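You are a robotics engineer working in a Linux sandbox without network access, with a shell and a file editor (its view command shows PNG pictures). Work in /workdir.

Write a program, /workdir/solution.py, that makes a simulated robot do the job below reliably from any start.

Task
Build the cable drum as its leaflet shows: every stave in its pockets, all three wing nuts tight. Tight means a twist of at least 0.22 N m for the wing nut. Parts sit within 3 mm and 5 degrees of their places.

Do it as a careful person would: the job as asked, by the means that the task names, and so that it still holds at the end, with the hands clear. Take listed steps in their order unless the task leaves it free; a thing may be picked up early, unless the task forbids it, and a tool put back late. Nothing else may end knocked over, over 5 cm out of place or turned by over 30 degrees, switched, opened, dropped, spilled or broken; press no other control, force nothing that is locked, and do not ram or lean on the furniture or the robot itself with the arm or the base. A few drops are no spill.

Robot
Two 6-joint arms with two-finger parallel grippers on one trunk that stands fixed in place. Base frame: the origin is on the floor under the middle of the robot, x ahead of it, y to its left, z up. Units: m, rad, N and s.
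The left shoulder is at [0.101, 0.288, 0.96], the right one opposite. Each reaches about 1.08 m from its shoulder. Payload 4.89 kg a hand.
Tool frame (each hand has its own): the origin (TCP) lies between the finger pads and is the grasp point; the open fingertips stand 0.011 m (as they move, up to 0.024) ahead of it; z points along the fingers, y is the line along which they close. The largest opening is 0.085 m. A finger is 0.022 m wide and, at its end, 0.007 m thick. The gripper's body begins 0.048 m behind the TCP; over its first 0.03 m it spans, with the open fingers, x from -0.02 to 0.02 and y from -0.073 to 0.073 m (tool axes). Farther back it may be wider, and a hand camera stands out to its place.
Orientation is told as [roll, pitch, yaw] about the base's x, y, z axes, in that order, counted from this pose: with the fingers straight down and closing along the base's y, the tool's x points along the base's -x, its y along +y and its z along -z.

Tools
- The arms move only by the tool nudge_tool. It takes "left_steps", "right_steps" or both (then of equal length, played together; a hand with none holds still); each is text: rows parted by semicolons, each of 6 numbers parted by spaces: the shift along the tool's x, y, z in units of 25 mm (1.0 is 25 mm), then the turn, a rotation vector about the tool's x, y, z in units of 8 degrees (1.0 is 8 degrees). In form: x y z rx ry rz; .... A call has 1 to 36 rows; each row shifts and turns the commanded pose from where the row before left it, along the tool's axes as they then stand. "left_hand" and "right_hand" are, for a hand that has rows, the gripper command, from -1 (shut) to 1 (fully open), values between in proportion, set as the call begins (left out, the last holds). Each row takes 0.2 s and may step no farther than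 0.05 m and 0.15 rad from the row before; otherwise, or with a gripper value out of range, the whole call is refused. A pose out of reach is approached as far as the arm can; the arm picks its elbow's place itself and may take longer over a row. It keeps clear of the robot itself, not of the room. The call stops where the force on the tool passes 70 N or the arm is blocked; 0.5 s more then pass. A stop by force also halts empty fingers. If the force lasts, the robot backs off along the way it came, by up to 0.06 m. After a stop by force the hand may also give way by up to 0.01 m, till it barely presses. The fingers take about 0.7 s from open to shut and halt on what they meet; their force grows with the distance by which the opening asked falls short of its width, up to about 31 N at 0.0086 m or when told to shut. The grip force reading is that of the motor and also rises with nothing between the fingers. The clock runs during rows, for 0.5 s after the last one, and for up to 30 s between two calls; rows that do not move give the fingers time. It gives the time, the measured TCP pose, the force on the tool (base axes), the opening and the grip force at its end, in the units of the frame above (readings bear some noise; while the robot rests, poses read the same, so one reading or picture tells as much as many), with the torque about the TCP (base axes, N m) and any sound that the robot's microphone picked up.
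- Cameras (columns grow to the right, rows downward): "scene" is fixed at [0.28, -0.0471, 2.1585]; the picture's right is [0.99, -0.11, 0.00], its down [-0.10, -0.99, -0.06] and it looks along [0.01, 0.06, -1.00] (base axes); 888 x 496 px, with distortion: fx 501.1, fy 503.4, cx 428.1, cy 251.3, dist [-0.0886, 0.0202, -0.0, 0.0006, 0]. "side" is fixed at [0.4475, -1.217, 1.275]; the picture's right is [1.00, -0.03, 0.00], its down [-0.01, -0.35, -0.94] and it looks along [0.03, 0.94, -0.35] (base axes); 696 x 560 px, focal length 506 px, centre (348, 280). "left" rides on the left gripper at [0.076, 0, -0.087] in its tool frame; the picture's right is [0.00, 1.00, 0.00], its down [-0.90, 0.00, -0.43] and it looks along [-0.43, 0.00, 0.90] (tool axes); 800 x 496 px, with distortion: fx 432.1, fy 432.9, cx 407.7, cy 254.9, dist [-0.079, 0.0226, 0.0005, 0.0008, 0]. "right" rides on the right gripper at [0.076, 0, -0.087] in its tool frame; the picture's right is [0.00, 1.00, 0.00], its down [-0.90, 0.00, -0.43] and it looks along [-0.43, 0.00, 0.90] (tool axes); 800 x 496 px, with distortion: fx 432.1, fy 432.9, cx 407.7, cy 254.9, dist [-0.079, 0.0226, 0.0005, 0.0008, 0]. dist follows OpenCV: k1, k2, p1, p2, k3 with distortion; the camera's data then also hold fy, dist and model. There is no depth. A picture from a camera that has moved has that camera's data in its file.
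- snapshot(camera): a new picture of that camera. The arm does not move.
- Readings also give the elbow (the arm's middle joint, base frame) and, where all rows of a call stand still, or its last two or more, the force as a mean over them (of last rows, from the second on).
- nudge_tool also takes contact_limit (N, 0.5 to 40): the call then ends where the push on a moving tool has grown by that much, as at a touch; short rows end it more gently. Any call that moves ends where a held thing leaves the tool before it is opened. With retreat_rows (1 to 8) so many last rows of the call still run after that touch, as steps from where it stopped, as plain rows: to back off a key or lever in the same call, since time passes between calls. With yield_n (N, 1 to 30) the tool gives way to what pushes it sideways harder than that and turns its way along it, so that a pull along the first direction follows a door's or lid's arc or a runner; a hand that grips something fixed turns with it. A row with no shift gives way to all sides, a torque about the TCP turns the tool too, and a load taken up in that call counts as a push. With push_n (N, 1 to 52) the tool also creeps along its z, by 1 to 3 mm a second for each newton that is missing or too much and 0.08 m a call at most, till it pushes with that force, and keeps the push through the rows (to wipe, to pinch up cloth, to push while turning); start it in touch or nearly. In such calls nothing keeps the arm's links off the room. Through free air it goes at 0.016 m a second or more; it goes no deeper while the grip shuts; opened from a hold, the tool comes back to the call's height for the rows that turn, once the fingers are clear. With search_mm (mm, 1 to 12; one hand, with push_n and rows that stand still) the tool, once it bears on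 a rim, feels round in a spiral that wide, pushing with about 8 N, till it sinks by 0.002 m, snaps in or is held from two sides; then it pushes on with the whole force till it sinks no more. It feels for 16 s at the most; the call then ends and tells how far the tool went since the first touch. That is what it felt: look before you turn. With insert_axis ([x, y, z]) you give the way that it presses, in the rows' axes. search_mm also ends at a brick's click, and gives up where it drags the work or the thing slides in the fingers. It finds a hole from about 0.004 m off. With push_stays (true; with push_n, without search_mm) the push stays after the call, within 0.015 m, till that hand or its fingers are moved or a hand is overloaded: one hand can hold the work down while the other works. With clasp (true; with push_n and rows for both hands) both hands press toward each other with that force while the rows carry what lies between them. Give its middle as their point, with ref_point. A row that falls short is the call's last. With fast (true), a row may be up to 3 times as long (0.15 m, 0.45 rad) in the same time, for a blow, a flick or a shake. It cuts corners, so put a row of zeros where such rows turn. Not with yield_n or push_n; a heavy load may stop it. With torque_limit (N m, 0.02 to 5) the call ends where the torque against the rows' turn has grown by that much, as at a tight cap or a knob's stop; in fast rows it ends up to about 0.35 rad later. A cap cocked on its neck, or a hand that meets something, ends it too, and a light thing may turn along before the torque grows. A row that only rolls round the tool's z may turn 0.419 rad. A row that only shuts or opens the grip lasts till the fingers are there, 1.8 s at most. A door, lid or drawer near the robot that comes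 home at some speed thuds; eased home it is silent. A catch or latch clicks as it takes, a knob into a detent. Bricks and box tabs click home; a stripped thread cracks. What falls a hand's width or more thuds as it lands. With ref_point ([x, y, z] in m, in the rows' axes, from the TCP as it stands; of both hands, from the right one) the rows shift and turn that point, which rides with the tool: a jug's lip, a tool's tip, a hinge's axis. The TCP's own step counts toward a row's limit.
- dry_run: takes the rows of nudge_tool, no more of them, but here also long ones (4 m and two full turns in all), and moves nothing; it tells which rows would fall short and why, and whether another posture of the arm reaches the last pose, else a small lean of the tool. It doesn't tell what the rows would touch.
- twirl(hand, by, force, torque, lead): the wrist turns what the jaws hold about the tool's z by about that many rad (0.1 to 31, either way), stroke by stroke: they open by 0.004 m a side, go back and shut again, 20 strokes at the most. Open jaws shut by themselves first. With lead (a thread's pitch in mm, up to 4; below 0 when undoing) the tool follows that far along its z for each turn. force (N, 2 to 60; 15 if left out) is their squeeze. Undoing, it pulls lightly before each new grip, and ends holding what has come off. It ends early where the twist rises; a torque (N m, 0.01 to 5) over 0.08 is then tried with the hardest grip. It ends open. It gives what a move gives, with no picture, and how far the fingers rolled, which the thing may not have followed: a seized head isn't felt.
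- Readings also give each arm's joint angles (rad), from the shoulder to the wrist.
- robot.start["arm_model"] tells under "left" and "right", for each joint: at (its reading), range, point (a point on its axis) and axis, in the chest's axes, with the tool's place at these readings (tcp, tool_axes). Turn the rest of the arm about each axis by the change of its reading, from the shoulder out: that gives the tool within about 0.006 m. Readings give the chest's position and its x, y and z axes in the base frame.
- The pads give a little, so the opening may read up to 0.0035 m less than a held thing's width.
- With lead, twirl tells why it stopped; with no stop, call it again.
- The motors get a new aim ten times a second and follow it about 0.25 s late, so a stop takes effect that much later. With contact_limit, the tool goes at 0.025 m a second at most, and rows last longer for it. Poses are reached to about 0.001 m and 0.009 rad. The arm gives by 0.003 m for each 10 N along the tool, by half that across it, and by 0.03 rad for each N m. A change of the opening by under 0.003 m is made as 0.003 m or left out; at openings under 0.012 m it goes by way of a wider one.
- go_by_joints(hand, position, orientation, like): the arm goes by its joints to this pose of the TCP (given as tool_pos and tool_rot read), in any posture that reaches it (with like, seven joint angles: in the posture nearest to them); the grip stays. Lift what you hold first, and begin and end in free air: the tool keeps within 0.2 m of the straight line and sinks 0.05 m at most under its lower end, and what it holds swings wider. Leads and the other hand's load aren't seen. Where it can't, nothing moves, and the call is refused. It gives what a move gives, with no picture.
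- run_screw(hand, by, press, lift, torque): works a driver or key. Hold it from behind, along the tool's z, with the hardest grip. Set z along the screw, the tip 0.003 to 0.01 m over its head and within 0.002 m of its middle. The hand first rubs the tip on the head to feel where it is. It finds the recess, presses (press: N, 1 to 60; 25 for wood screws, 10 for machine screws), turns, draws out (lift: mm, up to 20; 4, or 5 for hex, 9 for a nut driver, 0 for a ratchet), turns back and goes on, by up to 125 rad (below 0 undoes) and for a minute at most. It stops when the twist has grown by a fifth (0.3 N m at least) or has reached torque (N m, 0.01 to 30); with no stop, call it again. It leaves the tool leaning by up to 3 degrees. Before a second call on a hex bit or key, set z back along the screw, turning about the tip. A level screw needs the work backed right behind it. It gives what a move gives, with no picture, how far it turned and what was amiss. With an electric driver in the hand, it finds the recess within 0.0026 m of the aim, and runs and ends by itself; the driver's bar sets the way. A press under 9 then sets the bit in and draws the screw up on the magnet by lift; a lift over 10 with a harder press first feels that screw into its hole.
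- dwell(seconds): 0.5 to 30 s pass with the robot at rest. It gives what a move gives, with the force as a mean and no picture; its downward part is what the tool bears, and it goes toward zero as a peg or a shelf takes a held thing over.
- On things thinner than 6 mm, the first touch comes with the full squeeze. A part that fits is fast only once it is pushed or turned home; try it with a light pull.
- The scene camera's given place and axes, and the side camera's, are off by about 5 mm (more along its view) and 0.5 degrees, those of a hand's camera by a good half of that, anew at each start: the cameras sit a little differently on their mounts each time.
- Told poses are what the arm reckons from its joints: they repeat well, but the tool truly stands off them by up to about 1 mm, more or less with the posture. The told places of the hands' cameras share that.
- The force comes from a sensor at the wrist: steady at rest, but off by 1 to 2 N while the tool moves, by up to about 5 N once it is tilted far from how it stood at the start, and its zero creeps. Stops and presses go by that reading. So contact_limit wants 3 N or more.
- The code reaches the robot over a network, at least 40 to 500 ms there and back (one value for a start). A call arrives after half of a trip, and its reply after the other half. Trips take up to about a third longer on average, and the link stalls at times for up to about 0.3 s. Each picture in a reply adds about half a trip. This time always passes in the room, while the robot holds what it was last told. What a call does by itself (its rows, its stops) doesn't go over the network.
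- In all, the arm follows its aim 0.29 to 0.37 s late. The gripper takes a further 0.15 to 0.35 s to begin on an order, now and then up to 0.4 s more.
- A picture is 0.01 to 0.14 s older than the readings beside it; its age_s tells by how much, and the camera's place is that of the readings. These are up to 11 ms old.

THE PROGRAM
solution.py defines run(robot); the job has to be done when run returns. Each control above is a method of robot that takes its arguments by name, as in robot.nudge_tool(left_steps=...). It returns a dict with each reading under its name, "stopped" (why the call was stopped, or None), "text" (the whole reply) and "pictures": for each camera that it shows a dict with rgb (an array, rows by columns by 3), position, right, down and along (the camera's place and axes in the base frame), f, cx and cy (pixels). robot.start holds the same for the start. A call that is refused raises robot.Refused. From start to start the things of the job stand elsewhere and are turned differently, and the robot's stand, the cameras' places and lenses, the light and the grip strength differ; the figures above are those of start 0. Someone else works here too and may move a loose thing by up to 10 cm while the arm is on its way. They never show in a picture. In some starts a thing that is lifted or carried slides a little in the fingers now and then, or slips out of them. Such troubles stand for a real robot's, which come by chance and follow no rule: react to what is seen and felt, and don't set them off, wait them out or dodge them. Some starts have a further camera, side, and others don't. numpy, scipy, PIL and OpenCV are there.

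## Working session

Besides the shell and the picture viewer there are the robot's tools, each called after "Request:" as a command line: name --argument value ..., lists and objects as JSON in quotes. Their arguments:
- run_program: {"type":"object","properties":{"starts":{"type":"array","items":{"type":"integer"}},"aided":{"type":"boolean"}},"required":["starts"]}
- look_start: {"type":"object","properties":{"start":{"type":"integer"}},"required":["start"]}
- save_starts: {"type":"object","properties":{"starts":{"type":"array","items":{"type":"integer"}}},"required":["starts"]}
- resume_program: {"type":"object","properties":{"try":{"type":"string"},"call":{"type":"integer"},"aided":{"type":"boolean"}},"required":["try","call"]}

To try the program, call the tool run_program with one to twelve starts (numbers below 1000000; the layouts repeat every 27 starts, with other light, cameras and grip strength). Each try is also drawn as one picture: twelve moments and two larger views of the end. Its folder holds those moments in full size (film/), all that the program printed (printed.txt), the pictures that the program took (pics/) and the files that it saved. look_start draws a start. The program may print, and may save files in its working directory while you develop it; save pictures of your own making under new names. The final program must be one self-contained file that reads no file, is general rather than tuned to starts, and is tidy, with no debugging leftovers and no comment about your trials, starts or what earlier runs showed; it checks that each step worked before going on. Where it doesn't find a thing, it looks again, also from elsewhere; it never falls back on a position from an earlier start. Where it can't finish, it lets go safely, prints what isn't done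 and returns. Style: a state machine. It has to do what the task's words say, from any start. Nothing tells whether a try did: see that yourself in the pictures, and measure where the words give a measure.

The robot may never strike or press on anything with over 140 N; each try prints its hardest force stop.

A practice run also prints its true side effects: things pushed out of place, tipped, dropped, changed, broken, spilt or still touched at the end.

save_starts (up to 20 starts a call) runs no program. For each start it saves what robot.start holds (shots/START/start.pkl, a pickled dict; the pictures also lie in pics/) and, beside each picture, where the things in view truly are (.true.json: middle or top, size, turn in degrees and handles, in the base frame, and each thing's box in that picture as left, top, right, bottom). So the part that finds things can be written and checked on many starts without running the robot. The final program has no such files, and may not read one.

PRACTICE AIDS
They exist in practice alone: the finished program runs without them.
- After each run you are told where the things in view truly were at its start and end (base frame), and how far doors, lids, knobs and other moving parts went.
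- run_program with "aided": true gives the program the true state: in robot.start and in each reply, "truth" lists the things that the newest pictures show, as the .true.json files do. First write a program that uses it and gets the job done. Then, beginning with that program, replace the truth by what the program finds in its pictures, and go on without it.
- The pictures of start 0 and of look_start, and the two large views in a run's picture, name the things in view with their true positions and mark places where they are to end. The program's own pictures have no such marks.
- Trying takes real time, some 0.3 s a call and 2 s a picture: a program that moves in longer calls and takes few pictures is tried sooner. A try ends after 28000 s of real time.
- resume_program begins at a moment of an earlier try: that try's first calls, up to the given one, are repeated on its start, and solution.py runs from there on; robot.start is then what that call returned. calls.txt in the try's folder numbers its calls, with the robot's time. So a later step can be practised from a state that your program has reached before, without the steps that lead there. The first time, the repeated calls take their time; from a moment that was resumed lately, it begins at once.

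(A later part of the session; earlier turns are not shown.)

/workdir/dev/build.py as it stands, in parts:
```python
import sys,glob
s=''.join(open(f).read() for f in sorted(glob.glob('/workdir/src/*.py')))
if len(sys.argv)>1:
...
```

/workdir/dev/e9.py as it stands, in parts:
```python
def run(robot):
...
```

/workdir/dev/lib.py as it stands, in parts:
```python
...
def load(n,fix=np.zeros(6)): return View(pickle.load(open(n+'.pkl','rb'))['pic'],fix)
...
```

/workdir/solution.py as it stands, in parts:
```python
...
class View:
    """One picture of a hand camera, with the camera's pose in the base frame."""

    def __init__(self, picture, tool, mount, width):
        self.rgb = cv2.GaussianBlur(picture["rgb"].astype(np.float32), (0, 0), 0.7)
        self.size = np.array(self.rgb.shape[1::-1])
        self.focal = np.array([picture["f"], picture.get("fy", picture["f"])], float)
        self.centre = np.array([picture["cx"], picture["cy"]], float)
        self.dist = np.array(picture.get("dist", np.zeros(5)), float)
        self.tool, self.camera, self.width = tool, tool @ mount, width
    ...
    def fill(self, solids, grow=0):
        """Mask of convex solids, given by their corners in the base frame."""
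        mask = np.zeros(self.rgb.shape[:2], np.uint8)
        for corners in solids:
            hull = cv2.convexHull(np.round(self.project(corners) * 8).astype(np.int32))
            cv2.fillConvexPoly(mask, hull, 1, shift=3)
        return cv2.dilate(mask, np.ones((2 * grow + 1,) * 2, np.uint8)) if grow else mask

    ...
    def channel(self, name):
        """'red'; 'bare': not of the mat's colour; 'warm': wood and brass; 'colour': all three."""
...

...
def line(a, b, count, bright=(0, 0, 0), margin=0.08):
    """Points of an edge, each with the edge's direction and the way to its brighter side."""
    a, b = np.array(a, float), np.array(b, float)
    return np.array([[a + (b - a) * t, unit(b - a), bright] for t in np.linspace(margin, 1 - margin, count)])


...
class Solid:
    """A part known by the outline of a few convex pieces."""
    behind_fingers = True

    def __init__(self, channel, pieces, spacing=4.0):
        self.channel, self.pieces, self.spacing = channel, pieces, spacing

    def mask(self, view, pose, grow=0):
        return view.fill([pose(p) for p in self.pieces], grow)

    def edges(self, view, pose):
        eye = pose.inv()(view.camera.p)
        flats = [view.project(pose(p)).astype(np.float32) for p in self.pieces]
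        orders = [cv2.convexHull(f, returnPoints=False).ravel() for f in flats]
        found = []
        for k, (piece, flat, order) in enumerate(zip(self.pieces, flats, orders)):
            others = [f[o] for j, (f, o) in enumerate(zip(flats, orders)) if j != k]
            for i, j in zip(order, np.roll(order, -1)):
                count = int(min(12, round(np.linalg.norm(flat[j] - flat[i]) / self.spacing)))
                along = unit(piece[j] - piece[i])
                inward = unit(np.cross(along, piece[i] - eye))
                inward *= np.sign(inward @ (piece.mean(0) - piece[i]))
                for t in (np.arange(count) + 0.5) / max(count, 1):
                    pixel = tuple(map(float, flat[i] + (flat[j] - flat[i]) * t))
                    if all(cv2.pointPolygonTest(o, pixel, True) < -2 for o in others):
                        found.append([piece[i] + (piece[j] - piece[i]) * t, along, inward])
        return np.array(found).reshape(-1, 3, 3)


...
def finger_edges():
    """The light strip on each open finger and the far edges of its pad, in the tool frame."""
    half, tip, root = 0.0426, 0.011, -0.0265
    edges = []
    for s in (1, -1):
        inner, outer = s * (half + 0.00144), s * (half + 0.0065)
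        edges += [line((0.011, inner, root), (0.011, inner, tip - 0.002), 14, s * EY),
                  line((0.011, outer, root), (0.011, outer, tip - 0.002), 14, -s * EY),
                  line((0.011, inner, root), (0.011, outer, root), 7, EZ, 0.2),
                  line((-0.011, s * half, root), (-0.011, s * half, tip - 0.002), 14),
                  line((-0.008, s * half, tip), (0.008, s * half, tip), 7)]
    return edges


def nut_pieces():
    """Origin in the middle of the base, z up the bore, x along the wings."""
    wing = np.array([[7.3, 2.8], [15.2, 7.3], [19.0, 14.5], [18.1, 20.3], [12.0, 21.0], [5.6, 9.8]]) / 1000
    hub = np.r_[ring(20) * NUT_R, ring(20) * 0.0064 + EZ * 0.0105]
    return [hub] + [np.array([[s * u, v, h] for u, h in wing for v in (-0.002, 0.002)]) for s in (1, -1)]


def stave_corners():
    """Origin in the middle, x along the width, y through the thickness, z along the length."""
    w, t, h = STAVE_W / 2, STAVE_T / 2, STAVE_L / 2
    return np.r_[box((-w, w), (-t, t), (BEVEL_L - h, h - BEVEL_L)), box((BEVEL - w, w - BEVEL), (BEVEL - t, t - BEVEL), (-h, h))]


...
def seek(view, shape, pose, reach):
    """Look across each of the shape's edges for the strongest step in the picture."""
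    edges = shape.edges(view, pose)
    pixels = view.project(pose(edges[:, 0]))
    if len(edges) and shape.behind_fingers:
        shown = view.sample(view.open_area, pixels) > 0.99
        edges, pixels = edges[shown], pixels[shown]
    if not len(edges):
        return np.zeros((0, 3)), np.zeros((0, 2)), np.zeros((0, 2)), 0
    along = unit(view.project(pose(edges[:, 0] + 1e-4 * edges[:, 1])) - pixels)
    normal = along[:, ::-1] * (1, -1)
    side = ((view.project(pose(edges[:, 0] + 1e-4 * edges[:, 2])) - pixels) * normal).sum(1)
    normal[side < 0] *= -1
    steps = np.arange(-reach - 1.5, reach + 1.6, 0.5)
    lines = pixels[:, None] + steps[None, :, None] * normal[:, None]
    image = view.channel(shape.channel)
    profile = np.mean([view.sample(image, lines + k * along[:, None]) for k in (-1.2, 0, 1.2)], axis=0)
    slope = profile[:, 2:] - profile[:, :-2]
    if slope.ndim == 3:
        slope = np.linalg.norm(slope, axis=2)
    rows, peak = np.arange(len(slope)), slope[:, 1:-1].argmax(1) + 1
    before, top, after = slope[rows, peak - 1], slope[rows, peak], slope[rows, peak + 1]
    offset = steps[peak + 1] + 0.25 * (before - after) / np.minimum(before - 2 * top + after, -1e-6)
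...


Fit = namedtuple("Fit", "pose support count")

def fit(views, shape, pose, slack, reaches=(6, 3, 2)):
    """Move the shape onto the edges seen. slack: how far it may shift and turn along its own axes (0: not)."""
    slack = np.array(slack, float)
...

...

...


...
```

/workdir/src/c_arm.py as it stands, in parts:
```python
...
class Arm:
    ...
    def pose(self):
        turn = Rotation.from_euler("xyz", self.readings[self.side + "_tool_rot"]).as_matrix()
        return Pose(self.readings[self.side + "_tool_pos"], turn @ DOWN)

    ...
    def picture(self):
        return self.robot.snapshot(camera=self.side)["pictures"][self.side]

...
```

View /workdir/v/a.png

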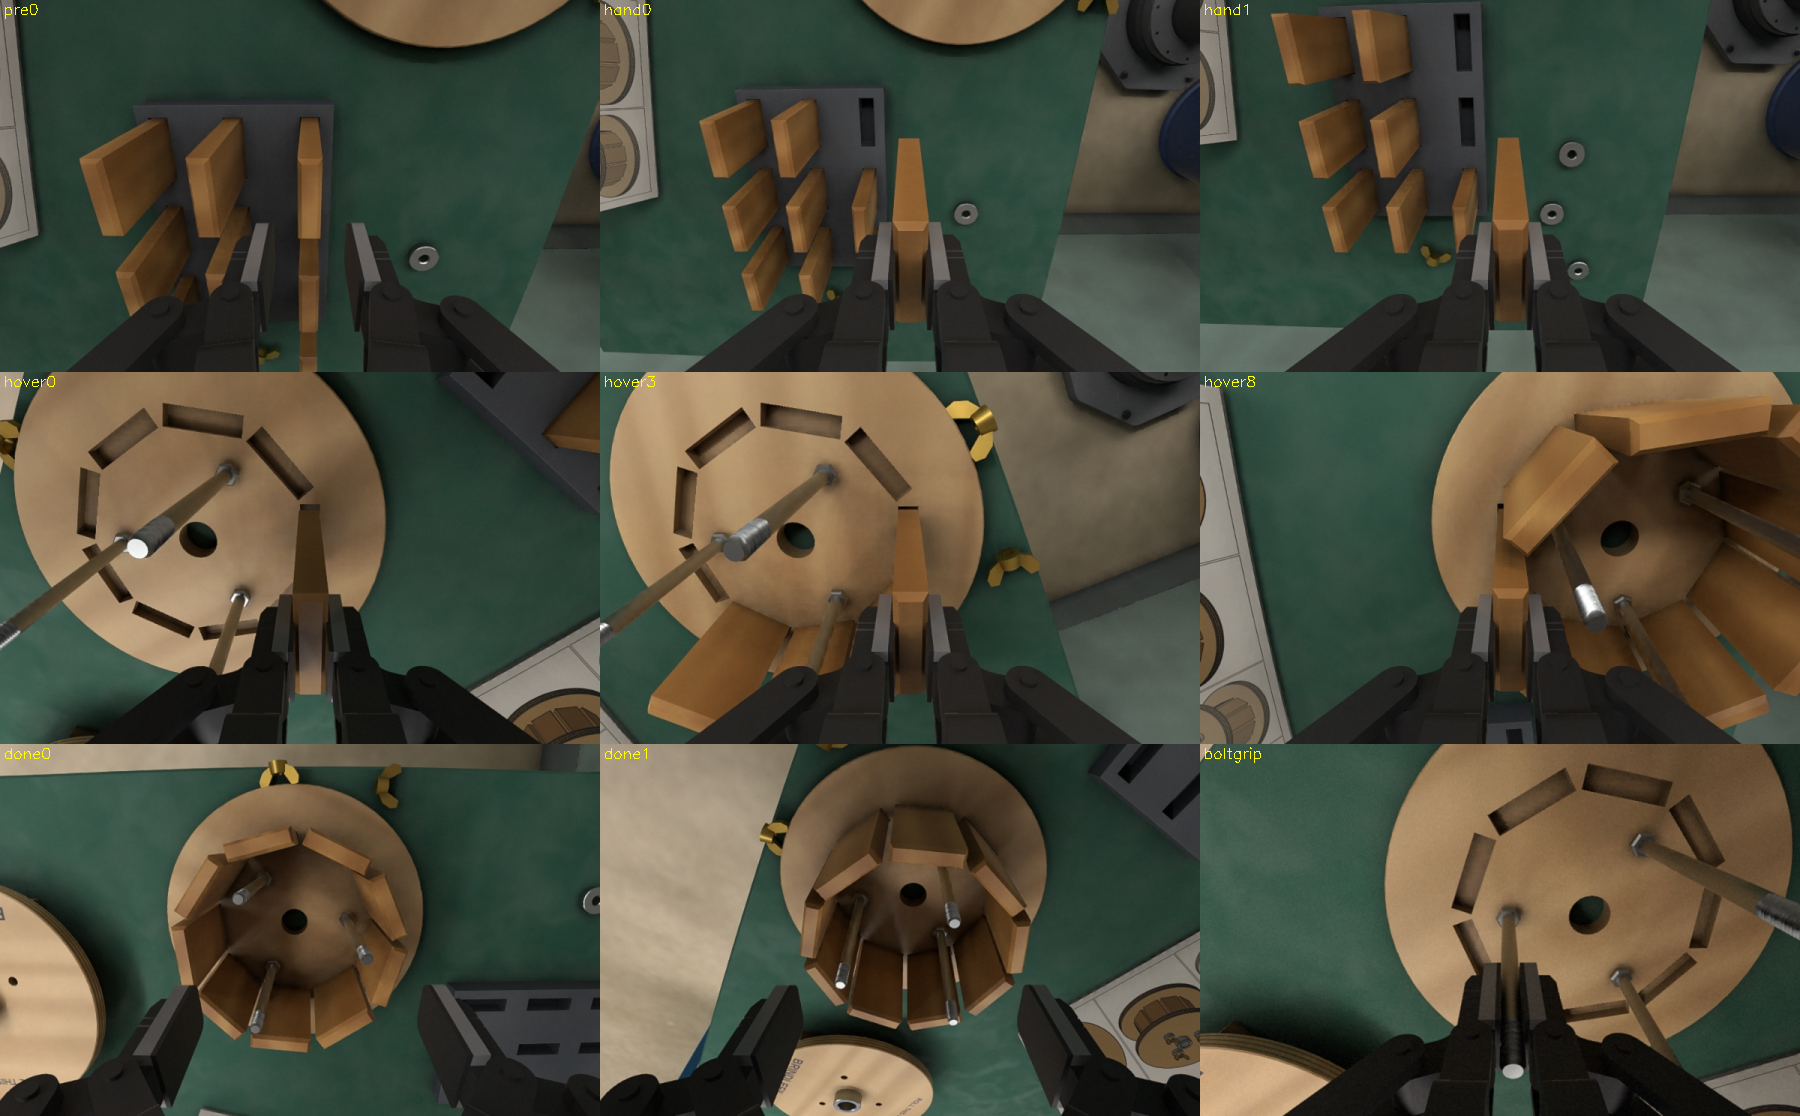

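```bash
cd /workdir; cat > src/a_geom.py <<'EOF'
"""Build the cable drum: base flange, nine staves, top flange, three washers, three wing nuts."""
import copy
from collections import namedtuple

import cv2
import numpy as np
from scipy.spatial.transform import Rotation

deg = np.radians
ORIGIN = np.zeros(3)
EX, EY, EZ = np.eye(3)

# ---------------------------------------------------------------- the kit (m)
FLANGE_R, FLANGE_T, AXLE_R = 0.125, 0.015, 0.0128
POCKET_R, POCKET_L, POCKET_W, POCKET_D = 0.0753, 0.047, 0.0129, 0.008
BOLT_CIRCLE, BOLT_R, TIP_R, BOLT_H, HOLE_R, PITCH = 0.0503, 0.004, 0.003, 0.117, 0.0049, 0.00125
BUSH_R, BUSH_BORE, BUSH_H = 0.020, 0.013, 0.016
STAVE_W, STAVE_T, STAVE_L, BEVEL, BEVEL_L = 0.046, 0.012, 0.100, 0.002, 0.004
RACK_STEP, RACK_HALF, RACK_H, RACK_FLOOR = (0.072, 0.055), (0.108, 0.0765), 0.022, 0.006
WASHER_R, WASHER_T, WASHER_BORE = 0.014, 0.008, 0.005
NUT_SPAN, NUT_R, NUT_H, NUT_WIDEST = 0.038, 0.008, 0.021, 0.0145
COVER_H = STAVE_L - 2 * POCKET_D + FLANGE_T     # top face of the top flange over that of the base


# ---------------------------------------------------------------- poses
def rot(v):
    return Rotation.from_rotvec(v).as_matrix()


def rx(a):
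    return rot(EX * a)


def ry(a):
    return rot(EY * a)


def rz(a):
    return rot(EZ * a)


def wrap(a, period=2 * np.pi):
    return (a + period / 2) % period - period / 2


def unit(v):
    return v / np.linalg.norm(v, axis=-1, keepdims=True)


def heading(v):
    return np.arctan2(v[1], v[0])


def outward(a):
    return np.array([np.cos(a), np.sin(a), 0.0])


def angles(n):
    return np.arange(n) * 2 * np.pi / n


def ring(n):
    return np.array([outward(a) for a in angles(n)])


def apart(a, b):
    """Distance over the ground."""
    return np.linalg.norm(np.asarray(a)[..., :2] - np.asarray(b)[..., :2], axis=-1)


def swing(a, b):
    """Rotation vector of the shortest turn from direction a to direction b."""
    axis = np.cross(a, b)
    s = np.linalg.norm(axis)
    return np.zeros(3) if s < 1e-9 else axis / s * np.arctan2(s, a @ b)


def box(xs, ys, zs):
    return np.array([[x, y, z] for x in xs for y in ys for z in zs], float)


def cylinder(radius, low, high, centre=ORIGIN, n=24):
    return np.r_[ring(n) * radius + EZ * low, ring(n) * radius + EZ * high] + centre


class Pose:
    def __init__(self, p=(0, 0, 0), R=None):
        self.p = np.array(p, float)
        self.R = np.eye(3) if R is None else R

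    def __matmul__(self, other):
        return Pose(self.p + self.R @ other.p, self.R @ other.R)

    def __call__(self, points):
        return np.asarray(points, float) @ self.R.T + self.p

    def inv(self):
        return Pose(-self.R.T @ self.p, self.R.T)

    def moved(self, shift):
        return Pose(self.p + shift, self.R)

    def at_height(self, z):
        return Pose([self.p[0], self.p[1], z], self.R)

    def backed(self, distance):
        return self.moved(-distance * self.R[:, 2])

    def spun(self, angle):
        return Pose(self.p, self.R @ rz(angle))

    def nudged(self, twist):
        return self @ Pose(twist[:3], rot(twist[3:]))

    def angle_to(self, other):
        return Rotation.from_matrix(self.R.T @ other.R).magnitude()

    @property
    def yaw(self):
        return heading(self.R[:, 0])


# A flange's pose: the middle of its top face, with x toward a bolt or a bolt hole.
BOLTS = ring(3) * BOLT_CIRCLE
POCKETS = [Pose(outward(a) * POCKET_R + EZ * (STAVE_L / 2 - POCKET_D), rz(a + np.pi / 2)) for a in angles(9) + deg(20)]
SLOTS = [Pose([i * RACK_STEP[0], j * RACK_STEP[1], RACK_FLOOR + STAVE_L / 2]) for j in (-1, 0, 1) for i in (-1, 0, 1)]


# ---------------------------------------------------------------- the robot
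DOWN = np.diag([-1.0, 1.0, -1.0])
MIRROR = {"right": np.eye(3), "left": np.diag([1.0, -1.0, 1.0])}
ARM_BASE = np.array([0.06, -0.42, 0.96])        # of the right arm; the left one mirrors it
SIDE, WRIST, HAND = 0.134, 0.100, 0.242
STRETCH, ROLL_LIMIT = 0.808, 2.95
OPEN, FINGER_HALF = 0.085, 0.011
CAMERA = Pose([0.076, 0, -0.087], ry(-np.arctan2(0.4306, 0.9025)) @ rz(np.pi / 2))


def facing(yaw=0.0, tilt=0.0):
    """Fingers down, then tilted toward the heading yaw; the camera rides on the side away from it."""
    return rz(yaw) @ ry(-tilt) @ DOWN


def fingertip(width):
    """How far the fingertips stand ahead of the TCP at this opening."""
    return np.sqrt(0.05715 ** 2 - (width / 2 - 0.0056) ** 2) - 0.0322


def finger_solids(width):
    """Pads, fingers and links as convex solids in the tool frame."""
    half, tip = width / 2, fingertip(width)
    solids = []
    for s in (1, -1):
        solids += [box((-FINGER_HALF, FINGER_HALF), (s * half, s * (half + 0.0068)), (tip - 0.038, tip)),
                   np.r_[box((-0.008, 0.008), (s * (half + 0.005), s * (half + 0.012)), (tip - 0.009,)),
                         box((-0.014, 0.014), (s * (half + 0.003), s * (half + 0.022)), (tip - 0.052, tip - 0.036))],
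                   np.r_[box((-0.02, 0.02), (s * (half + 0.002), s * (half + 0.022)), (tip - 0.055, tip - 0.043)),
                         box((-0.014, 0.014), (s * 0.03, s * (0.052 + half / 2)), (-0.065,))]]
    return solids


BODY = [box((-0.02, 0.02), (-0.073, 0.073), (-0.078, -0.048)), box((-0.055, 0.045), (-0.045, 0.045), (-0.16, -0.078)),
        CAMERA(box((-0.024, 0.024), (-0.024, 0.024), (-0.03, 0.003))), box((-0.05, 0.05), (-0.05, 0.05), (-0.3, -0.16))]

Posture = namedtuple("Posture", "stretch pitch bend roll wrists")


def posture(side, pose):
    """Elbow-up inverse kinematics, as far as planning needs it."""
    flip = MIRROR[side]
    R = flip @ pose.R @ flip
    outer = flip @ pose.p - HAND * R[:, 2]
    w = outer - ARM_BASE
    pan = heading(w) - np.arcsin(min(1.0, SIDE / np.hypot(w[0], w[1])))
    ahead, across = outward(pan), outward(pan + np.pi / 2)
    bend = np.arccos(np.clip(R[:, 2] @ across, -1, 1))
    dip = np.arctan2(-R[:, 2] @ ahead, -R[2, 2])
    link = ahead * np.cos(dip) - EZ * np.sin(dip)
    inner = outer - WRIST * link
    stretch = np.hypot((inner - ARM_BASE) @ ahead, inner[2] - ARM_BASE[2])
    roll = np.arctan2(R[:, 1] @ link, -R[:, 0] @ link) * flip[1, 1]
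    return Posture(stretch, dip, bend, roll, np.array([outer, inner, inner - SIDE * across]) @ flip)


def reachable(side, pose):
    q = posture(side, pose)
    return 0.3 < q.stretch < STRETCH and abs(q.roll) < ROLL_LIMIT and 0.45 < q.bend < 2.7 and -1.2 < q.pitch < 0.9
EOF
cat > src/b_vision.py <<'EOF'


# ---------------------------------------------------------------- pictures
MAT = np.array([0.63, 1.0, 0.83])               # colour of the bench mat once a camera's cast is taken out
CHANNELS = {"red": (1, 0, 0),                   # wood against the mat and against holes
            "bare": (1, -MAT[0], 0),            # anything but the mat
            "warm": (0.5, 0.5, -(1 + MAT[0]) / (2 * MAT[2])),       # wood and brass against the mat
            "brass": (0.3, 0.3, -1),            # brass and staves against the flanges
            "steel": (-0.3, -0.3, 1)}


class View:
    """One picture of a hand camera, with the camera's pose in the base frame."""

    def __init__(self, picture, tool=Pose(), mount=CAMERA, width=OPEN, balance=(1, 1, 1)):
        self.rgb = cv2.GaussianBlur(picture["rgb"] * np.array(balance, np.float32), (0, 0), 0.7)
        self.focal = np.array([picture["f"], picture.get("fy", picture["f"])], float)
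        self.centre = np.array([picture["cx"], picture["cy"]], float)
        self.dist = np.array(picture.get("dist", np.zeros(5)), float)
        self.camera = tool @ mount
        self.images = {name: self.rgb @ np.array(weights, np.float32) for name, weights in CHANNELS.items()}
        light = cv2.GaussianBlur(self.rgb.max(2), (0, 0), 0.8) + 6
        bare, warm = (cv2.GaussianBlur(self.images[name], (0, 0), 0.8) / light for name in ("bare", "warm"))
        masks = {"is_warm": warm > 0.2, "is_grey": (bare > 0.13) & (warm <= 0.2), "is_mat": (bare <= 0.13) & (warm <= 0.2)}
        self.images.update({name: mask.astype(np.float32) for name, mask in masks.items()}, colour=self.rgb)
        self.shown = 1 - self.fill([tool(s) for s in finger_solids(width)], 1)
        self.shown[:3], self.shown[-3:], self.shown[:, :3], self.shown[:, -3:] = 0, 0, 0, 0

    def project(self, points):
        q = (np.asarray(points) - self.camera.p) @ self.camera.R
        depth = np.maximum(q[..., 2], 1e-3)
        x, y = np.clip(q[..., 0] / depth, -3, 3), np.clip(q[..., 1] / depth, -3, 3)
        r = x * x + y * y
        k1, k2, p1, p2, k3 = self.dist
        gain = 1 + r * (k1 + r * (k2 + r * k3))
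        return np.stack([x * gain + 2 * p1 * x * y + p2 * (r + 2 * x * x),
                         y * gain + p1 * (r + 2 * y * y) + 2 * p2 * x * y], -1) * self.focal + self.centre

    @staticmethod
    def sample(image, pixels):
        grid = np.asarray(pixels, np.float32)
        flat = grid.reshape(-1, grid.shape[-2], 2)
        values = cv2.remap(image, flat[..., 0], flat[..., 1], cv2.INTER_LINEAR, borderValue=0)
        return values.reshape(grid.shape[:-1] + image.shape[2:])

    def fill(self, solids, grow):
        """Mask of convex solids, given by their corners in the base frame."""
        mask = np.zeros(self.rgb.shape[:2], np.uint8)
        for corners in solids:
            hull = cv2.convexHull(np.round(self.project(corners) * 8).astype(np.int32))
            cv2.fillConvexPoly(mask, hull, 1, shift=3)
        return cv2.dilate(mask, np.ones((2 * grow + 1,) * 2, np.uint8)).astype(np.float32)

    def behind(self, solids, grow=2):
        """The same view without what these solids hide."""
        view = copy.copy(self)
        view.shown = self.shown * (1 - self.fill(solids, grow))
        return view


def gather(views, points, *names):
    """The mean of each named image at these points over the views that show them, and how many views do."""
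    sums = np.zeros((len(names) + 1,) + np.shape(points)[:-1], np.float32)
    for view in views:
        pixels = view.project(points)
        shown = view.sample(view.shown, pixels) > 0.99
        sums += np.array([view.sample(view.images[name], pixels) for name in names] + [shown]) * shown
    return (*(sums[:-1] / np.maximum(sums[-1], 1)), sums[-1])


def share(views, points, name):
    """The mean of an image over the points of each set, as far as they are shown."""
    values, count = gather(views, points, name)
    return (values * count).sum(-1) / np.maximum(count.sum(-1), 1)


# ---------------------------------------------------------------- shapes
def line(a, b, count, bright=ORIGIN, margin=0.08):
    """Points of an edge, each with the edge's direction and the way to its brighter side."""
    a, b = np.array(a, float), np.array(b, float)
    return np.array([[a + (b - a) * t, unit(b - a), bright] for t in np.linspace(margin, 1 - margin, count)])


def circle(centre, radius, count, bright):
    return np.array([[centre + e * radius, np.cross(EZ, e), bright * e] for e in ring(count)])


def rectangle(pose, half_x, half_y, counts, bright):
    edges = []
    for s in (1, -1):
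        edges.append(line(pose((-half_x, s * half_y, 0)), pose((half_x, s * half_y, 0)), counts[0], s * bright * pose.R[:, 1]))
        edges.append(line(pose((s * half_x, -half_y, 0)), pose((s * half_x, half_y, 0)), counts[1], s * bright * pose.R[:, 0], 0.25))
    return np.concatenate(edges)


class Drawing:
    """A part known by fixed edges, which show in one channel."""

    def __init__(self, channel, edges):
        self.channel, self.fixed = channel, np.concatenate(edges)

    def edges(self, view, pose):
        return self.fixed


class Outline:
    """A part known by the outline of a few convex pieces."""

    def __init__(self, channel, pieces):
        self.channel, self.pieces = channel, pieces

    def edges(self, view, pose):
        eye = pose.inv()(view.camera.p)
        flats = [view.project(pose(p)).astype(np.float32) for p in self.pieces]
        orders = [cv2.convexHull(f, returnPoints=False).ravel() for f in flats]
        found = []
        for k, (piece, flat, order) in enumerate(zip(self.pieces, flats, orders)):
            others = [f[o] for j, (f, o) in enumerate(zip(flats, orders)) if j != k]
            for i, j in zip(order, np.roll(order, -1)):
                count = int(min(10, round(np.linalg.norm(flat[j] - flat[i]) / 3)))
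                along = unit(piece[j] - piece[i])
                inward = unit(np.cross(along, piece[i] - eye))
                inward *= np.sign(inward @ (piece.mean(0) - piece[i]))
                for t in (np.arange(count) + 0.5) / max(count, 1):
                    pixel = tuple(map(float, flat[i] + (flat[j] - flat[i]) * t))
                    if all(cv2.pointPolygonTest(o, pixel, True) < -2 for o in others):
                        found.append([piece[i] + (piece[j] - piece[i]) * t, along, inward])
        return np.array(found).reshape(-1, 3, 3)


def finger_edges():
    """The light strip on each open finger and the far edges of its pad, in the tool frame."""
    half, tip, root = 0.0426, 0.011, -0.0265
    edges = []
    for s in (1, -1):
        inner, outer = s * (half + 0.00144), s * (half + 0.0065)
        edges += [line((FINGER_HALF, inner, root), (FINGER_HALF, inner, tip - 0.002), 14, s * EY),
                  line((FINGER_HALF, outer, root), (FINGER_HALF, outer, tip - 0.002), 14, -s * EY),
                  line((FINGER_HALF, inner, root), (FINGER_HALF, outer, root), 7, EZ, 0.2),
                  line((-FINGER_HALF, s * half, root), (-FINGER_HALF, s * half, tip - 0.002), 14),
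                  line((-0.008, s * half, tip), (0.008, s * half, tip), 7)]
    return edges


def nut_pieces():
    """Origin in the middle of the base, z up the bore, x along the wings."""
    wing = np.array([[7.3, 2.8], [15.2, 7.3], [19.0, 14.5], [18.1, 20.3], [12.0, 21.0], [5.6, 9.8]]) / 1000
    hub = np.r_[ring(16) * NUT_R, ring(16) * 0.0064 + EZ * 0.0105]
    return [hub] + [np.array([[s * u, v, h] for u, h in wing for v in (-0.002, 0.002)]) for s in (1, -1)]


def stave_corners():
    """Origin in the middle, x along the width, y through the thickness, z along the length."""
    w, t, h = STAVE_W / 2, STAVE_T / 2, STAVE_L / 2
    return np.r_[box((-w, w), (-t, t), (BEVEL_L - h, h - BEVEL_L)), box((BEVEL - w, w - BEVEL), (BEVEL - t, t - BEVEL), (-h, h))]


PIECES = {"stave": [stave_corners()], "nut": nut_pieces(), "washer": [cylinder(WASHER_R, 0, WASHER_T)],
          "cover": [cylinder(FLANGE_R, -FLANGE_T, 0, n=48), cylinder(BUSH_R, 0, BUSH_H)],
          "base": [cylinder(FLANGE_R, -FLANGE_T, 0, n=48)] + [cylinder(BOLT_R, 0, BOLT_H, b, 8) for b in BOLTS],
          "rack": [box((-RACK_HALF[0], RACK_HALF[0]), (-RACK_HALF[1], RACK_HALF[1]), (0, RACK_H))]}

FINGERS = Drawing("colour", finger_edges())
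RIM = Drawing("red", [circle(ORIGIN, FLANGE_R, 90, -1)])
POCKET_RING = Drawing("red", [rectangle(p.at_height(0), POCKET_L / 2, POCKET_W / 2, (8, 3), 1) for p in POCKETS])
BASE = Drawing("red", [RIM.fixed, POCKET_RING.fixed, circle(ORIGIN, AXLE_R, 20, 1)])
COVER = Drawing("red", [RIM.fixed] + [circle(b, HOLE_R, 20, 1) for b in BOLTS])
TIP = Drawing("steel", [circle(ORIGIN, TIP_R, 24, -1)])
TIPS = Drawing("steel", [circle(b + EZ * BOLT_H, TIP_R, 20, -1) for b in BOLTS])
RACK = Drawing("bare", [rectangle(Pose(EZ * RACK_H), *RACK_HALF, (30, 20), -1)])
WASHER_ON_MAT = Drawing("bare", [circle(EZ * WASHER_T, WASHER_R - 0.0002, 40, -1)])
WASHER = Drawing("steel", [circle(EZ * WASHER_T, WASHER_R - 0.0002, 48, -1), circle(EZ * WASHER_T, WASHER_BORE, 20, 1)])
NUT = Outline("brass", PIECES["nut"])
STAVE = Outline("brass", PIECES["stave"])


# ---------------------------------------------------------------- fitting shapes to pictures
def seek(view, shape, pose, reach):
    """Look across each of the shape's edges for the strongest step in the picture."""
    edges = shape.edges(view, pose)
    if len(edges):
        edges = edges[view.sample(view.shown, view.project(pose(edges[:, 0]))) > 0.99]
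    if not len(edges):
        return np.zeros((0, 3)), np.zeros((0, 2)), np.zeros((0, 2)), 0
    pixels = view.project(pose(edges[:, 0]))
    along = unit(view.project(pose(edges[:, 0] + 1e-4 * edges[:, 1])) - pixels)
    normal = along[:, ::-1] * (1, -1)
    side = ((view.project(pose(edges[:, 0] + 1e-4 * edges[:, 2])) - pixels) * normal).sum(1)
    normal[side < 0] *= -1
    steps = np.arange(-reach - 1.5, reach + 1.6, 0.5)
    lines = pixels[:, None] + steps[None, :, None] * normal[:, None]
    profile = np.mean([view.sample(view.images[shape.channel], lines + k * along[:, None]) for k in (-1.2, 0, 1.2)], axis=0)
    slope = profile[:, 2:] - profile[:, :-2]
    if slope.ndim == 3:
        slope = np.linalg.norm(slope, axis=2)
    rows, peak = np.arange(len(slope)), slope[:, 1:-1].argmax(1) + 1
    before, top, after = slope[rows, peak - 1], slope[rows, peak], slope[rows, peak + 1]
    offset = steps[peak + 1] + 0.25 * (before - after) / np.minimum(before - 2 * top + after, -1e-6)
    good = (top > 2.5) & (top >= before) & (top >= after)
    return edges[good, 0], (pixels + normal * offset[:, None])[good], normal[good], len(edges)


Fit = namedtuple("Fit", "pose support count")


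def fit(views, shape, pose, slack, reaches=(6, 3, 2)):
    """Move the shape onto the edges seen. slack: how far it may shift and turn along its own axes (0: not)."""
    slack = np.array(slack, float)
    free = np.eye(6)[slack > 0] * slack[slack > 0, None]
    x = np.zeros(len(free))

    def misses(x):
        now = pose.nudged(x @ free)
        return np.concatenate([((v.project(now(p)) - q) * n).sum(1) for v, (p, q, n, _) in zip(views, seen)])

    for reach in reaches:
        seen = [seek(v, shape, pose.nudged(x @ free), reach) for v in views]
        for scale in (reach / 2, reach / 3, reach / 4, reach / 4):
            r = misses(x)
            J = np.array([(misses(x + 1e-3 * e) - r) * 1e3 for e in np.eye(len(x))]).T
            weight = 0.5 / (1 + (r / scale) ** 2)
            x = x - np.linalg.solve(J.T @ (J * weight[:, None]) + np.eye(len(x)), J.T @ (r * weight) + x)
    count = int((np.abs(misses(x)) < 0.9).sum())
    return Fit(pose.nudged(x @ free), count / max(1, sum(s[3] for s in seen)), count)


def best_guess(views, shape, guesses, step, limit=25):
    """The pose under which the bright side of the shape's edges stands out most from the other."""
    frames = np.array([np.r_[g.R.T, [g.p]] for g in guesses])
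    score = np.zeros(len(guesses))
    for view in views:
        edges = shape.edges(view, guesses[len(guesses) // 2])
        edges = edges[np.abs(edges[:, 2]).sum(1) > 0]
        if len(edges):
            (bright, count), (dark, other) = (gather([view], np.c_[edges[:, 0] + s * edges[:, 2], np.ones(len(edges))] @ frames,
                                                     shape.channel) for s in (step, -step))
            score += (np.clip(bright - dark, -limit / 4, limit) * count * other).sum(1)
    return guesses[score.argmax()]


def around(pose, *spans):
    """Poses on a grid about this one; a span is (axis 0 to 5, reach, step)."""
    twists = np.zeros((1, 6))
    for axis, reach, step in spans:
        count = round(reach / step)
        twists = (twists[:, None] + np.outer(np.arange(-count, count + 1) * step, np.eye(6)[axis])).reshape(-1, 6)
    turns = Rotation.from_rotvec(twists[:, 3:]).as_matrix()
    return [pose @ Pose(t[:3], R) for t, R in zip(twists, turns)]


def find_mount(pictures):
    """Where the camera truly sits on its hand, from the open fingers in its pictures."""
    views = [View(p) for p in pictures]
    for view in views:
        view.shown = np.ones_like(view.shown)
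        view.images["light"] = 60 * np.log(view.rgb.min(2) + 10)
    shifts = around(Pose(R=CAMERA.R), (0, 0.007, 0.0007), (1, 0.007, 0.0007), (2, 0.0105, 0.0015))
    guess = best_guess(views, Drawing("light", [FINGERS.fixed]), [Pose(s.p) for s in shifts], 0.0008)
    found = fit(views, FINGERS, guess, [0.005] * 3 + [0.004] * 3, (4, 2, 2))
    return found.pose.inv() @ CAMERA if found.support > 0.5 else None


def find_balance(pictures):
    """Gains that give the bench mat its true colour in this camera's pictures."""
    rgb = np.concatenate([cv2.blur(v.rgb, (7, 7))[v.shown > 0] for v in map(View, pictures)])
    mat = rgb[(rgb[:, 0] < 0.75 * rgb[:, 1]) & (rgb[:, 2] < 1.05 * rgb[:, 1]) & (rgb[:, 1] > 25)]
    return MAT / np.median(mat / mat[:, 1:2], axis=0) if len(mat) > 20000 else None
EOF
cat > src/c_bench.py <<'EOF'


# ---------------------------------------------------------------- finding things on the bench
class Plan:
    """A grid laid over the bench."""

    def __init__(self, low, high, cell):
        self.low, self.cell = np.array(low[:2], float), cell
        self.xy = np.stack(np.meshgrid(*(np.arange(low[i], high[i], cell) for i in (0, 1)), indexing="ij"), -1)
        self.shape = self.xy.shape[:2]

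    def points(self, z):
        return np.dstack([self.xy, np.full(self.shape, z)])

    def index(self, points):
        cells = np.round((np.asarray(points)[..., :2] - self.low) / self.cell).astype(int)
        return np.clip(cells[..., 0], 0, self.shape[0] - 1), np.clip(cells[..., 1], 0, self.shape[1] - 1)

    def offsets(self, reach):
        steps = np.arange(-int(reach / self.cell) - 1, int(reach / self.cell) + 2) * self.cell
        return np.stack(np.meshgrid(steps, steps, [0.0], indexing="ij"), -1)[:, :, 0]

    def mean(self, image, kernel):
        return cv2.filter2D(image, -1, kernel.astype(np.float32) / kernel.sum(), borderType=cv2.BORDER_CONSTANT)

    def ring_mean(self, image, inner, outer):
        radius = apart(self.offsets(outer), ORIGIN)
        return self.mean(image, (radius >= inner) & (radius <= outer))

    def grown(self, image, by):
        return cv2.dilate(image, (apart(self.offsets(by), ORIGIN) <= by + 1e-6).astype(np.uint8))

    def room(self, mask):
        """For each cell of a mask, the distance to the nearest cell outside it."""
        return cv2.distanceTransform(mask.astype(np.uint8), cv2.DIST_L2, 5) * self.cell

    def peaks(self, score, least, spacing):
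        score, found = score.copy(), []
        while score.max() > least and len(found) < 12:
            found.append(np.unravel_index(score.argmax(), self.shape))
            score[apart(self.xy, self.xy[found[-1]]) < spacing] = -np.inf
        return found

    def heights(self, solids):
        """The top of the highest solid over each cell; 0 where there is none."""
        tops = np.zeros(self.shape, np.float32)
        for corners in sorted(solids, key=lambda c: c[:, 2].max()):
            cells = np.round((corners[:, 1::-1] - self.low[::-1]) / self.cell * 8).astype(np.int32)
            cv2.fillConvexPoly(tops, cv2.convexHull(cells), float(corners[:, 2].max()), shift=3)
        return tops


REACH_LOW, REACH_HIGH = (0.4, -0.75), (1.3, 0.85)
PLAN = Plan(REACH_LOW, REACH_HIGH, 0.002)
ROUGH = Plan(REACH_LOW, REACH_HIGH, 0.005)
Part = namedtuple("Part", "kind pose")


def solids_of(parts):
    return [part.pose(piece) for part in parts for piece in PIECES[part.kind]]


def upright(part):
    return part.pose.R[2, 2] > 0.95


def middle(part):
    return part.pose(EZ * NUT_H / 2) if part.kind == "nut" else part.pose.p


def find_flanges(views):
    """The wooden discs in view: a base with its bolts and a cover with its bush, at whatever height."""
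    levels = np.arange(0.66, 0.94, 0.0125)
    scores = []
    for z in levels:
        warm, count = gather(views, ROUGH.points(z), "is_warm")
        wood = (2 * warm - 1) * (count > 0)
        scores.append(ROUGH.ring_mean(wood, FLANGE_R - 0.022, FLANGE_R - 0.003) - ROUGH.ring_mean(wood, FLANGE_R + 0.003, FLANGE_R + 0.022))
    found = {}
    for cell in ROUGH.peaks(np.max(scores, axis=0), 1.0, 0.2):
        guess = Pose([*ROUGH.xy[cell], levels[np.argmax([s[cell] for s in scores])]])
        guess = best_guess(views, RIM, around(guess, (0, 0.012, 0.003), (1, 0.012, 0.003), (2, 0.024, 0.003)), 0.003, 60)
        disc = fit(views, RIM, guess, (0.01, 0.01, 0.01, 0, 0, 0))
        if disc.support > 0.45:
            bushed = share(views, disc.pose(ring(24) * (BUSH_R + BUSH_BORE) / 2 + EZ * BUSH_H), "is_warm") < 0.4
            found.setdefault("cover" if bushed else "base", (turn_of_cover if bushed else turn_of_base)(views, disc.pose))
    return found


def turn_of_cover(views, disc):
    holes = np.concatenate([b + np.r_[ring(12) * 0.003, ring(6) * 0.010] for b in BOLTS])
    turns = around(disc, (5, deg(60), deg(1)))
    return turns[share(views, [t(holes) for t in turns], "warm").argmin()]


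def turn_of_base(views, disc):
    """The pockets give the turn up to a ninth; the bolts stand in every third gap."""
    guess = best_guess(views, POCKET_RING, around(disc, (5, deg(20), deg(1))), 0.002)
    base = fit(views, BASE, guess, (0.003, 0.003, 0.003, 0, 0, 0.03), (3, 2)).pose

    def bolts_seen(pose):
        axes = pose(np.concatenate([b + np.outer(np.linspace(0.01, BOLT_H - 0.004, 20), EZ) for b in BOLTS]))
        total = 0
        for view in views:
            aside = 2 * BOLT_R * unit(np.cross(axes - view.camera.p, EZ))
            on, left, right = (view.sample(view.rgb, view.project(axes + s * aside)) for s in (0, 1, -1))
            ridge = np.minimum(np.linalg.norm(on - left, axis=1), np.linalg.norm(on - right, axis=1))
            total += np.minimum(ridge, 40) @ view.sample(view.shown, view.project(axes))
        return total

    return max((base.spun(deg(a)) for a in (0, 40, 80)), key=bolts_seen)


def find_rack(views, z):
    """The dark rack, with or without staves in it."""
    grey, mat, count = gather(views, ROUGH.points(z + RACK_H), "is_grey", "is_mat")
    dark = (grey > 0.3) & (gather(views, ROUGH.points(z + RACK_H), "bare")[0] < 45)
    taken = ((mat < 0.5) & (count > 0)).astype(np.float32)
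    best = (0, None)
    for yaw in np.arange(0, np.pi, deg(5)):
        beyond = (np.abs(ROUGH.offsets(0.16) @ rz(yaw))[..., :2] - RACK_HALF).max(-1)
        inside, border = beyond < 0, (beyond > 0) & (beyond < 0.02)
        score = np.minimum(ROUGH.mean(dark.astype(np.float32), inside) * 4, 1) * (ROUGH.mean(taken, inside) - ROUGH.mean(taken, border))
        if score.max() > best[0]:
            best = (score.max(), Pose([*ROUGH.xy[np.unravel_index(score.argmax(), ROUGH.shape)], z], rz(yaw)))
    if best[0] < 0.4:
        return None
    guess = best_guess(views, RACK, around(best[1], (0, 0.024, 0.003), (1, 0.024, 0.003), (5, deg(6), deg(1.5))), 0.003, 10)
    return fit(views, RACK, guess, (0.005, 0.005, 0, 0, 0, 0.03)).pose


def fit_nut(views, spot):
    """The nut near this spot of the bench, lying or standing, whichever suits the pictures better."""
    body = np.concatenate([0.75 * piece + 0.25 * piece.mean(0) for piece in PIECES["nut"]])
    lying = Pose([0, NUT_H / 2, NUT_R], rx(np.pi / 2))
    fits = []
    for way, slack in ((lying, (0.004, 0, 0.004, 0.05, 0.2, 0.1)), (Pose(), (0.004, 0.004, 0, 0, 0, 0.2))):
        guesses = [g @ way for g in around(Pose(spot), (0, 0.006, 0.0015), (1, 0.006, 0.0015), (5, np.pi, deg(10)))]
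        guess = guesses[share(views, [g(body) for g in guesses], "is_warm").argmax()]
        fits.append(fit(views, NUT, guess, slack, (5, 3, 2)))
    return max(fits, key=lambda f: f.support)


def find_small_parts(views, plan, z):
    """Washers and nuts that lie on the mat."""
    mat, grey, warm, _ = gather(views, plan.points(z + WASHER_T), "is_mat", "is_grey", "is_warm")
    parts = []
    score = (plan.ring_mean(grey, 0.0065, 0.0125) - plan.ring_mean(grey, 0.016, 0.02)) * (plan.ring_mean(mat, 0.016, 0.022) > 0.35)
    for cell in plan.peaks(score, 0.4, 0.025):
        found = fit(views, WASHER_ON_MAT, Pose([*plan.xy[cell], z]), (0.004, 0.004, 0, 0, 0, 0))
        if found.support > 0.55 and found.count > 15:
            parts.append(Part("washer", found.pose))
    score = (plan.ring_mean(warm, 0, 0.017) - 2 * plan.ring_mean(warm, 0.024, 0.028)) * (plan.ring_mean(mat, 0.022, 0.028) > 0.35)
    for cell in plan.peaks(score, 0.12, 0.035):
        weight = warm * (apart(plan.xy, plan.xy[cell]) < 0.024)
        found = fit_nut(views, [*np.tensordot(weight, plan.xy, 2) / weight.sum(), z])
        if found.support > 0.45 and found.count > 15:
            parts.append(Part("nut", found.pose))
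    return parts
EOF
mv src/c_arm.py src/d_arm.py
cat > dev/off.py <<'EOF'
import pickle,glob,json,time,sys,os
for _f in sorted(glob.glob('/workdir/src/*.py')): exec(compile(open(_f).read(),_f,'exec'))
np.set_printoptions(precision=4,suppress=True,linewidth=200)
def toolpose(l,h): return Pose(l[h+'_tool_pos'],Rotation.from_euler('xyz',l[h+'_tool_rot']).as_matrix()@DOWN)
_M={}
def startinfo(s,h):
    if (s,h) not in _M:
        d=pickle.load(open(f'/workdir/shots/{s}/start.pkl','rb'));_M[s,h]=find_mount([d['pictures'][h]]),find_balance([d['pictures'][h]])
    return _M[s,h]
def old(f,h,s=0):
    d=pickle.load(open('/workdir/runs/'+f+'.pkl','rb'));m,c=startinfo(s,h);v=View(d['pic'],toolpose(d['last'],h),m,d['last'][h+'_width'],c);v.tool=toolpose(d['last'],h);return v
def show(p): return (p.p*1000).round(2),np.degrees(Rotation.from_matrix(p.R).as_euler('xyz')).round(2)
def overlay(v,items,crop=None,sc=2,ch=None,label=None):
    im=np.clip(v.rgb,0,255).astype(np.uint8)[:,:,::-1].copy();im=(255*(im/255.)**0.75).astype(np.uint8)
    if ch: x=v.images[ch];im=np.dstack([np.clip(x*255 if ch.startswith('is_') else x*2.5+100,0,255).astype(np.uint8)]*3)
    im[v.shown==0,2]=np.minimum(im[v.shown==0,2].astype(int)+25,255)
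    im=cv2.resize(im,None,fx=sc,fy=sc,interpolation=cv2.INTER_CUBIC if sc>=1 else cv2.INTER_AREA)
    for shape,pose in items:
        e=shape.edges(v,pose)
        if len(e):
          for q in v.project(pose(e[:,0])): cv2.circle(im,tuple(np.round(((q+.5)*sc-.5)*8).astype(int)),8,(255,0,255),-1,shift=3)
    if crop is not None: x0,y0,x1,y1=[max(0,int(c*sc)) for c in crop];im=im[y0:y1,x0:x1].copy()
    if label is not None: cv2.putText(im,str(label),(3,14),0,0.5,(0,255,255),1)
    return im
def grid(ims,cols,name='a'):
    H=max(i.shape[0] for i in ims);W=max(i.shape[1] for i in ims)
    ims=[cv2.copyMakeBorder(i,0,H-i.shape[0],0,W-i.shape[1],0) for i in ims]
    while len(ims)%cols:ims.append(ims[0]*0)
    cv2.imwrite(f'/workdir/v/{name}.png',np.vstack([np.hstack(ims[k:k+cols]) for k in range(0,len(ims),cols)]))
def readlog(run):
    out=[];f=open(f'/workdir/runs/{run}/log.pkl','rb')
    while True:
        try: out.append(pickle.load(f))
        except Exception: return out
def shots_of(run):
    log=readlog(run);rd=dict(log[0][2]);files=sorted(glob.glob(f'/workdir/runs/{run}/pics/*.png'),key=lambda f:int(os.path.basename(f).split('_')[0]))
    files=[f for f in files if not os.path.basename(f).startswith('000')];out=[]
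    for i,(n,a,r) in enumerate(log[1:]):
        if n=='snapshot':
            if len(out)>=len(files):break
            h=a['camera'];out.append(dict(side=h,pic=dict(r['pictures'][h]),file=files[len(out)],tool=toolpose(rd,h),width=rd[h+'_width'],call=i+1,clock=rd['clock'],truth=r.get('truth')))
        elif n!='note': rd.update(r)
    return out
def pic_of(s): s['pic']['rgb']=cv2.imread(s['file'])[:,:,::-1];return s['pic']
def cal_of(run,S):
    f=f'/workdir/runs/{run}/cal.pkl'
    if os.path.exists(f): return {h:(Pose(*m),b) for h,(m,b) in pickle.load(open(f,'rb')).items()}
    c={}
    for h in('left','right'):
        ps=[pic_of(s) for s in [s for s in S if s['side']==h and s['width']>0.084][:3]]
        c[h]=(find_mount(ps),find_balance(ps)) if ps else startinfo(int(run.split('start')[1]),h)
    pickle.dump({h:((m.p,m.R),b) for h,(m,b) in c.items()},open(f,'wb'));return c
def views_of(run,which=None):
    S=shots_of(run);c=cal_of(run,S);vs=[]
    for k,s in enumerate(S):
        if which is not None and not(which(s) if callable(which) else s['call'] in which):continue
        v=View(pic_of(s),s['tool'],c[s['side']][0],s['width'],c[s['side']][1]);v.__dict__.update({k:s[k] for k in('side','tool','width','call','clock','truth')});vs.append(v)
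    return vs
def truth_of(s):
    T={}
    for f in glob.glob(f'/workdir/shots/{s%27}/pics/*.true.json'):
        d=json.load(open(f));d=d if isinstance(d,list) else d.get('things',d)
        for t in d: T[t['name'],tuple(t['centre'])]=t
    return list(T.values())
EOF
cat > /tmp/t1.py <<'EOF'
exec(open('/workdir/dev/off.py').read())
for s in range(1,13):
    t0=time.time();vs=views_of(f'009_start{s}');t1=time.time()
    F=find_flanges(vs);t2=time.time();T=truth_of(s)
    tb=[t for t in T if 'bolted' in t['name']][0]
    print(s,'base err',((F['base'].p-[*tb['centre'][:2],.755])*1000).round(1),round(np.degrees(wrap(F['base'].yaw-deg(tb['yaw']+90),deg(120))),1),'cover',*show(F['cover']),end=' ')
    z=F['base'].p[2]-FLANGE_T
    R=find_rack([v.behind(solids_of([Part(k,p) for k,p in F.items()])) for v in vs],z);t3=time.time();print('rack',*show(R))
    big=[Part(k,p) for k,p in F.items()]+[Part('rack',R)]+[Part('stave',R@q) for q in SLOTS]
    P=find_small_parts([v.behind(solids_of(big)) for v in vs],PLAN,z);t4=time.time()
    o=[]
    for p in P:
        c=[t for t in T if p.kind in t['name']];t=min(c,key=lambda t:apart(t['centre'],middle(p)))
        d=apart(t['centre'],middle(p));o.append(f"{p.kind[0]}{'U' if p.kind=='nut' and upright(p) else ''} {d*1000:.1f}"+(f" y{np.degrees(wrap(p.pose.yaw-deg(t['yaw']),np.pi)):.0f}" if p.kind=='nut' else '')+(f' at {middle(p)[:2]}' if d>0.005 else ''))
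    print('    ',o,np.diff([t0,t1,t2,t3,t4]).round(1))
EOF
python3 /tmp/t1.py
```

```text
1 base err [-1.3  0.9 -2. ] 0.4 cover [ 808.82 -354.43  780.75] [0. 0. 0.] rack [877.77 237.12 738.  ] [ 0.    0.   90.39]
     ['w 2.1', 'w 2.3', 'w 1.4', 'n 2.7 y1', 'n 160.1 y33 at [ 0.6333 -0.0322]', 'n 2.1 y-1'] [2.4 1.1 0.9 6. ]
2 base err [-0.6  0.5 -1.1] 0.3 cover [ 809.53 -355.44  781.81] [0. 0. 0.] rack [877.11 237.15 738.9 ] [ 0.    0.   90.84]
     ['w 1.7', 'w 1.7', 'w 3.6', 'n 135.3 y-42 at [0.8341 0.3971]', 'n 0.7 y-1', 'n 0.6 y2'] [1.7 1.  0.8 5.3]
3 base err [-3.   0.2  1. ] 0.0 cover [ 809.07 -354.05  781.52] [0. 0. 0.] rack [878.29 231.22 741.  ] [ 0.    0.   89.91]
     ['w 1.4', 'w 1.6', 'w 4.6', 'n 147.8 y-20 at [0.7549 0.251 ]', 'n 2.2 y1', 'n 2.5 y-0'] [1.6 1.  0.8 5.4]
4 base err [-1.1 -0.  -0.4] 0.4 cover [ 809.32 -354.95  781.9 ] [0. 0. 0.] rack [878.45 237.86 739.62] [ 0.    0.   89.92]
     ['w 1.1', 'w 1.6', 'w 1.3', 'n 107.7 y36 at [0.7383 0.2846]', 'n 1.1 y2', 'n 0.3 y0'] [1.5 1.  0.8 5.5]
5 base err [ 1.1 -0.  -0.3] -0.1 cover [ 810.66 -355.06  781.92] [0. 0. 0.] rack [879.05 237.43 739.7 ] [ 0.   0.  90.4]
     ['w 0.6', 'w 0.9', 'w 0.5', 'n 0.6 y-2', 'n 134.0 y59 at [0.708  0.3318]', 'n 0.6 y2'] [1.4 0.9 0.8 5.6]
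6 base err [-0.1  0.3  0.5] 0.4 cover [ 810.53 -354.53  782.6 ] [0. 0. 0.] rack [878.18 237.26 740.45] [ 0.    0.   90.44]
     ['w 0.3', 'w 0.3', 'w 0.3', 'n 1.1 y1', 'n 0.8 y0', 'n 286.0 y13 at [0.6234 0.375 ]'] [1.4 1.1 0.8 6. ]
7 base err [ 0.7  0.5 -2. ] -0.1 cover [ 809.78 -354.88  781.26] [0. 0. 0.] rack [879.98 237.3  738.01] [ 0.   0.  90.2]
     ['w 0.3', 'w 0.4', 'w 0.3', 'n 58.5 y39 at [0.7127 0.1194]', 'n 1.4 y-2', 'n 1.9 y3'] [1.6 1.  0.8 5.1]
8 base err [-0.   0.2 -0.9] 0.3 cover [ 809.1  -355.36  781.78] [0. 0. 0.] rack [880.13 237.93 739.07] [ 0.    0.   90.24]
     ['w 0.8', 'w 1.1', 'w 1.3', 'n 0.4 y1', 'n 1.5 y2', 'n 161.2 y-15 at [0.6104 0.0433]'] [1.4 1.  1.  6.6]
9 base err [-0.2 -0.1 -0.4] 0.3 cover [ 809.92 -355.62  781.77] [0. 0. 0.] rack [879.07 236.82 739.58] [ 0.    0.   90.33]
     ['w 0.1', 'w 0.9', 'w 1.2', 'n 300.7 y21 at [1.0204 0.3306]', 'n 0.6 y-1', 'n 0.6 y-2'] [1.4 0.8 0.8 5.3]
10 base err [-0.3  1.5 -2.5] 0.2 cover [ 808.97 -354.83  781.71] [0. 0. 0.] rack [878.48 238.31 737.48] [ 0.    0.   90.39]
     ['w 0.6', 'w 1.7', 'w 1.2', 'n 231.0 y11 at [0.9465 0.3863]', 'n 2.8 y0', 'n 1.2 y1'] [1.4 0.9 0.9 5.3]
11 base err [ 0.1  1.6 -1.3] -0.2 cover [ 809.8  -254.21  782.26] [0. 0. 0.] rack [877.78 331.2  738.72] [ 0.    0.   90.77]
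     ['w 0.7', 'w 1.6', 'n 1.4 y-1', 'n 0.8 y-0', 'n 101.0 y-48 at [0.6453 0.3281]'] [1.2 0.9 0.8 4.7]
12 base err [ 0.3 -1.  -0.6] -0.5 cover [ 809.75 -255.86  781.98] [0. 0. 0.] rack [879.42 331.8  739.4 ] [ 0.    0.   90.16]
     ['w 0.8', 'w 0.8', 'w 0.5', 'n 236.2 y4 at [0.7554 0.4451]', 'n 0.5 y1', 'n 0.1 y-0'] [1.4 1.  0.8 5.3]
```

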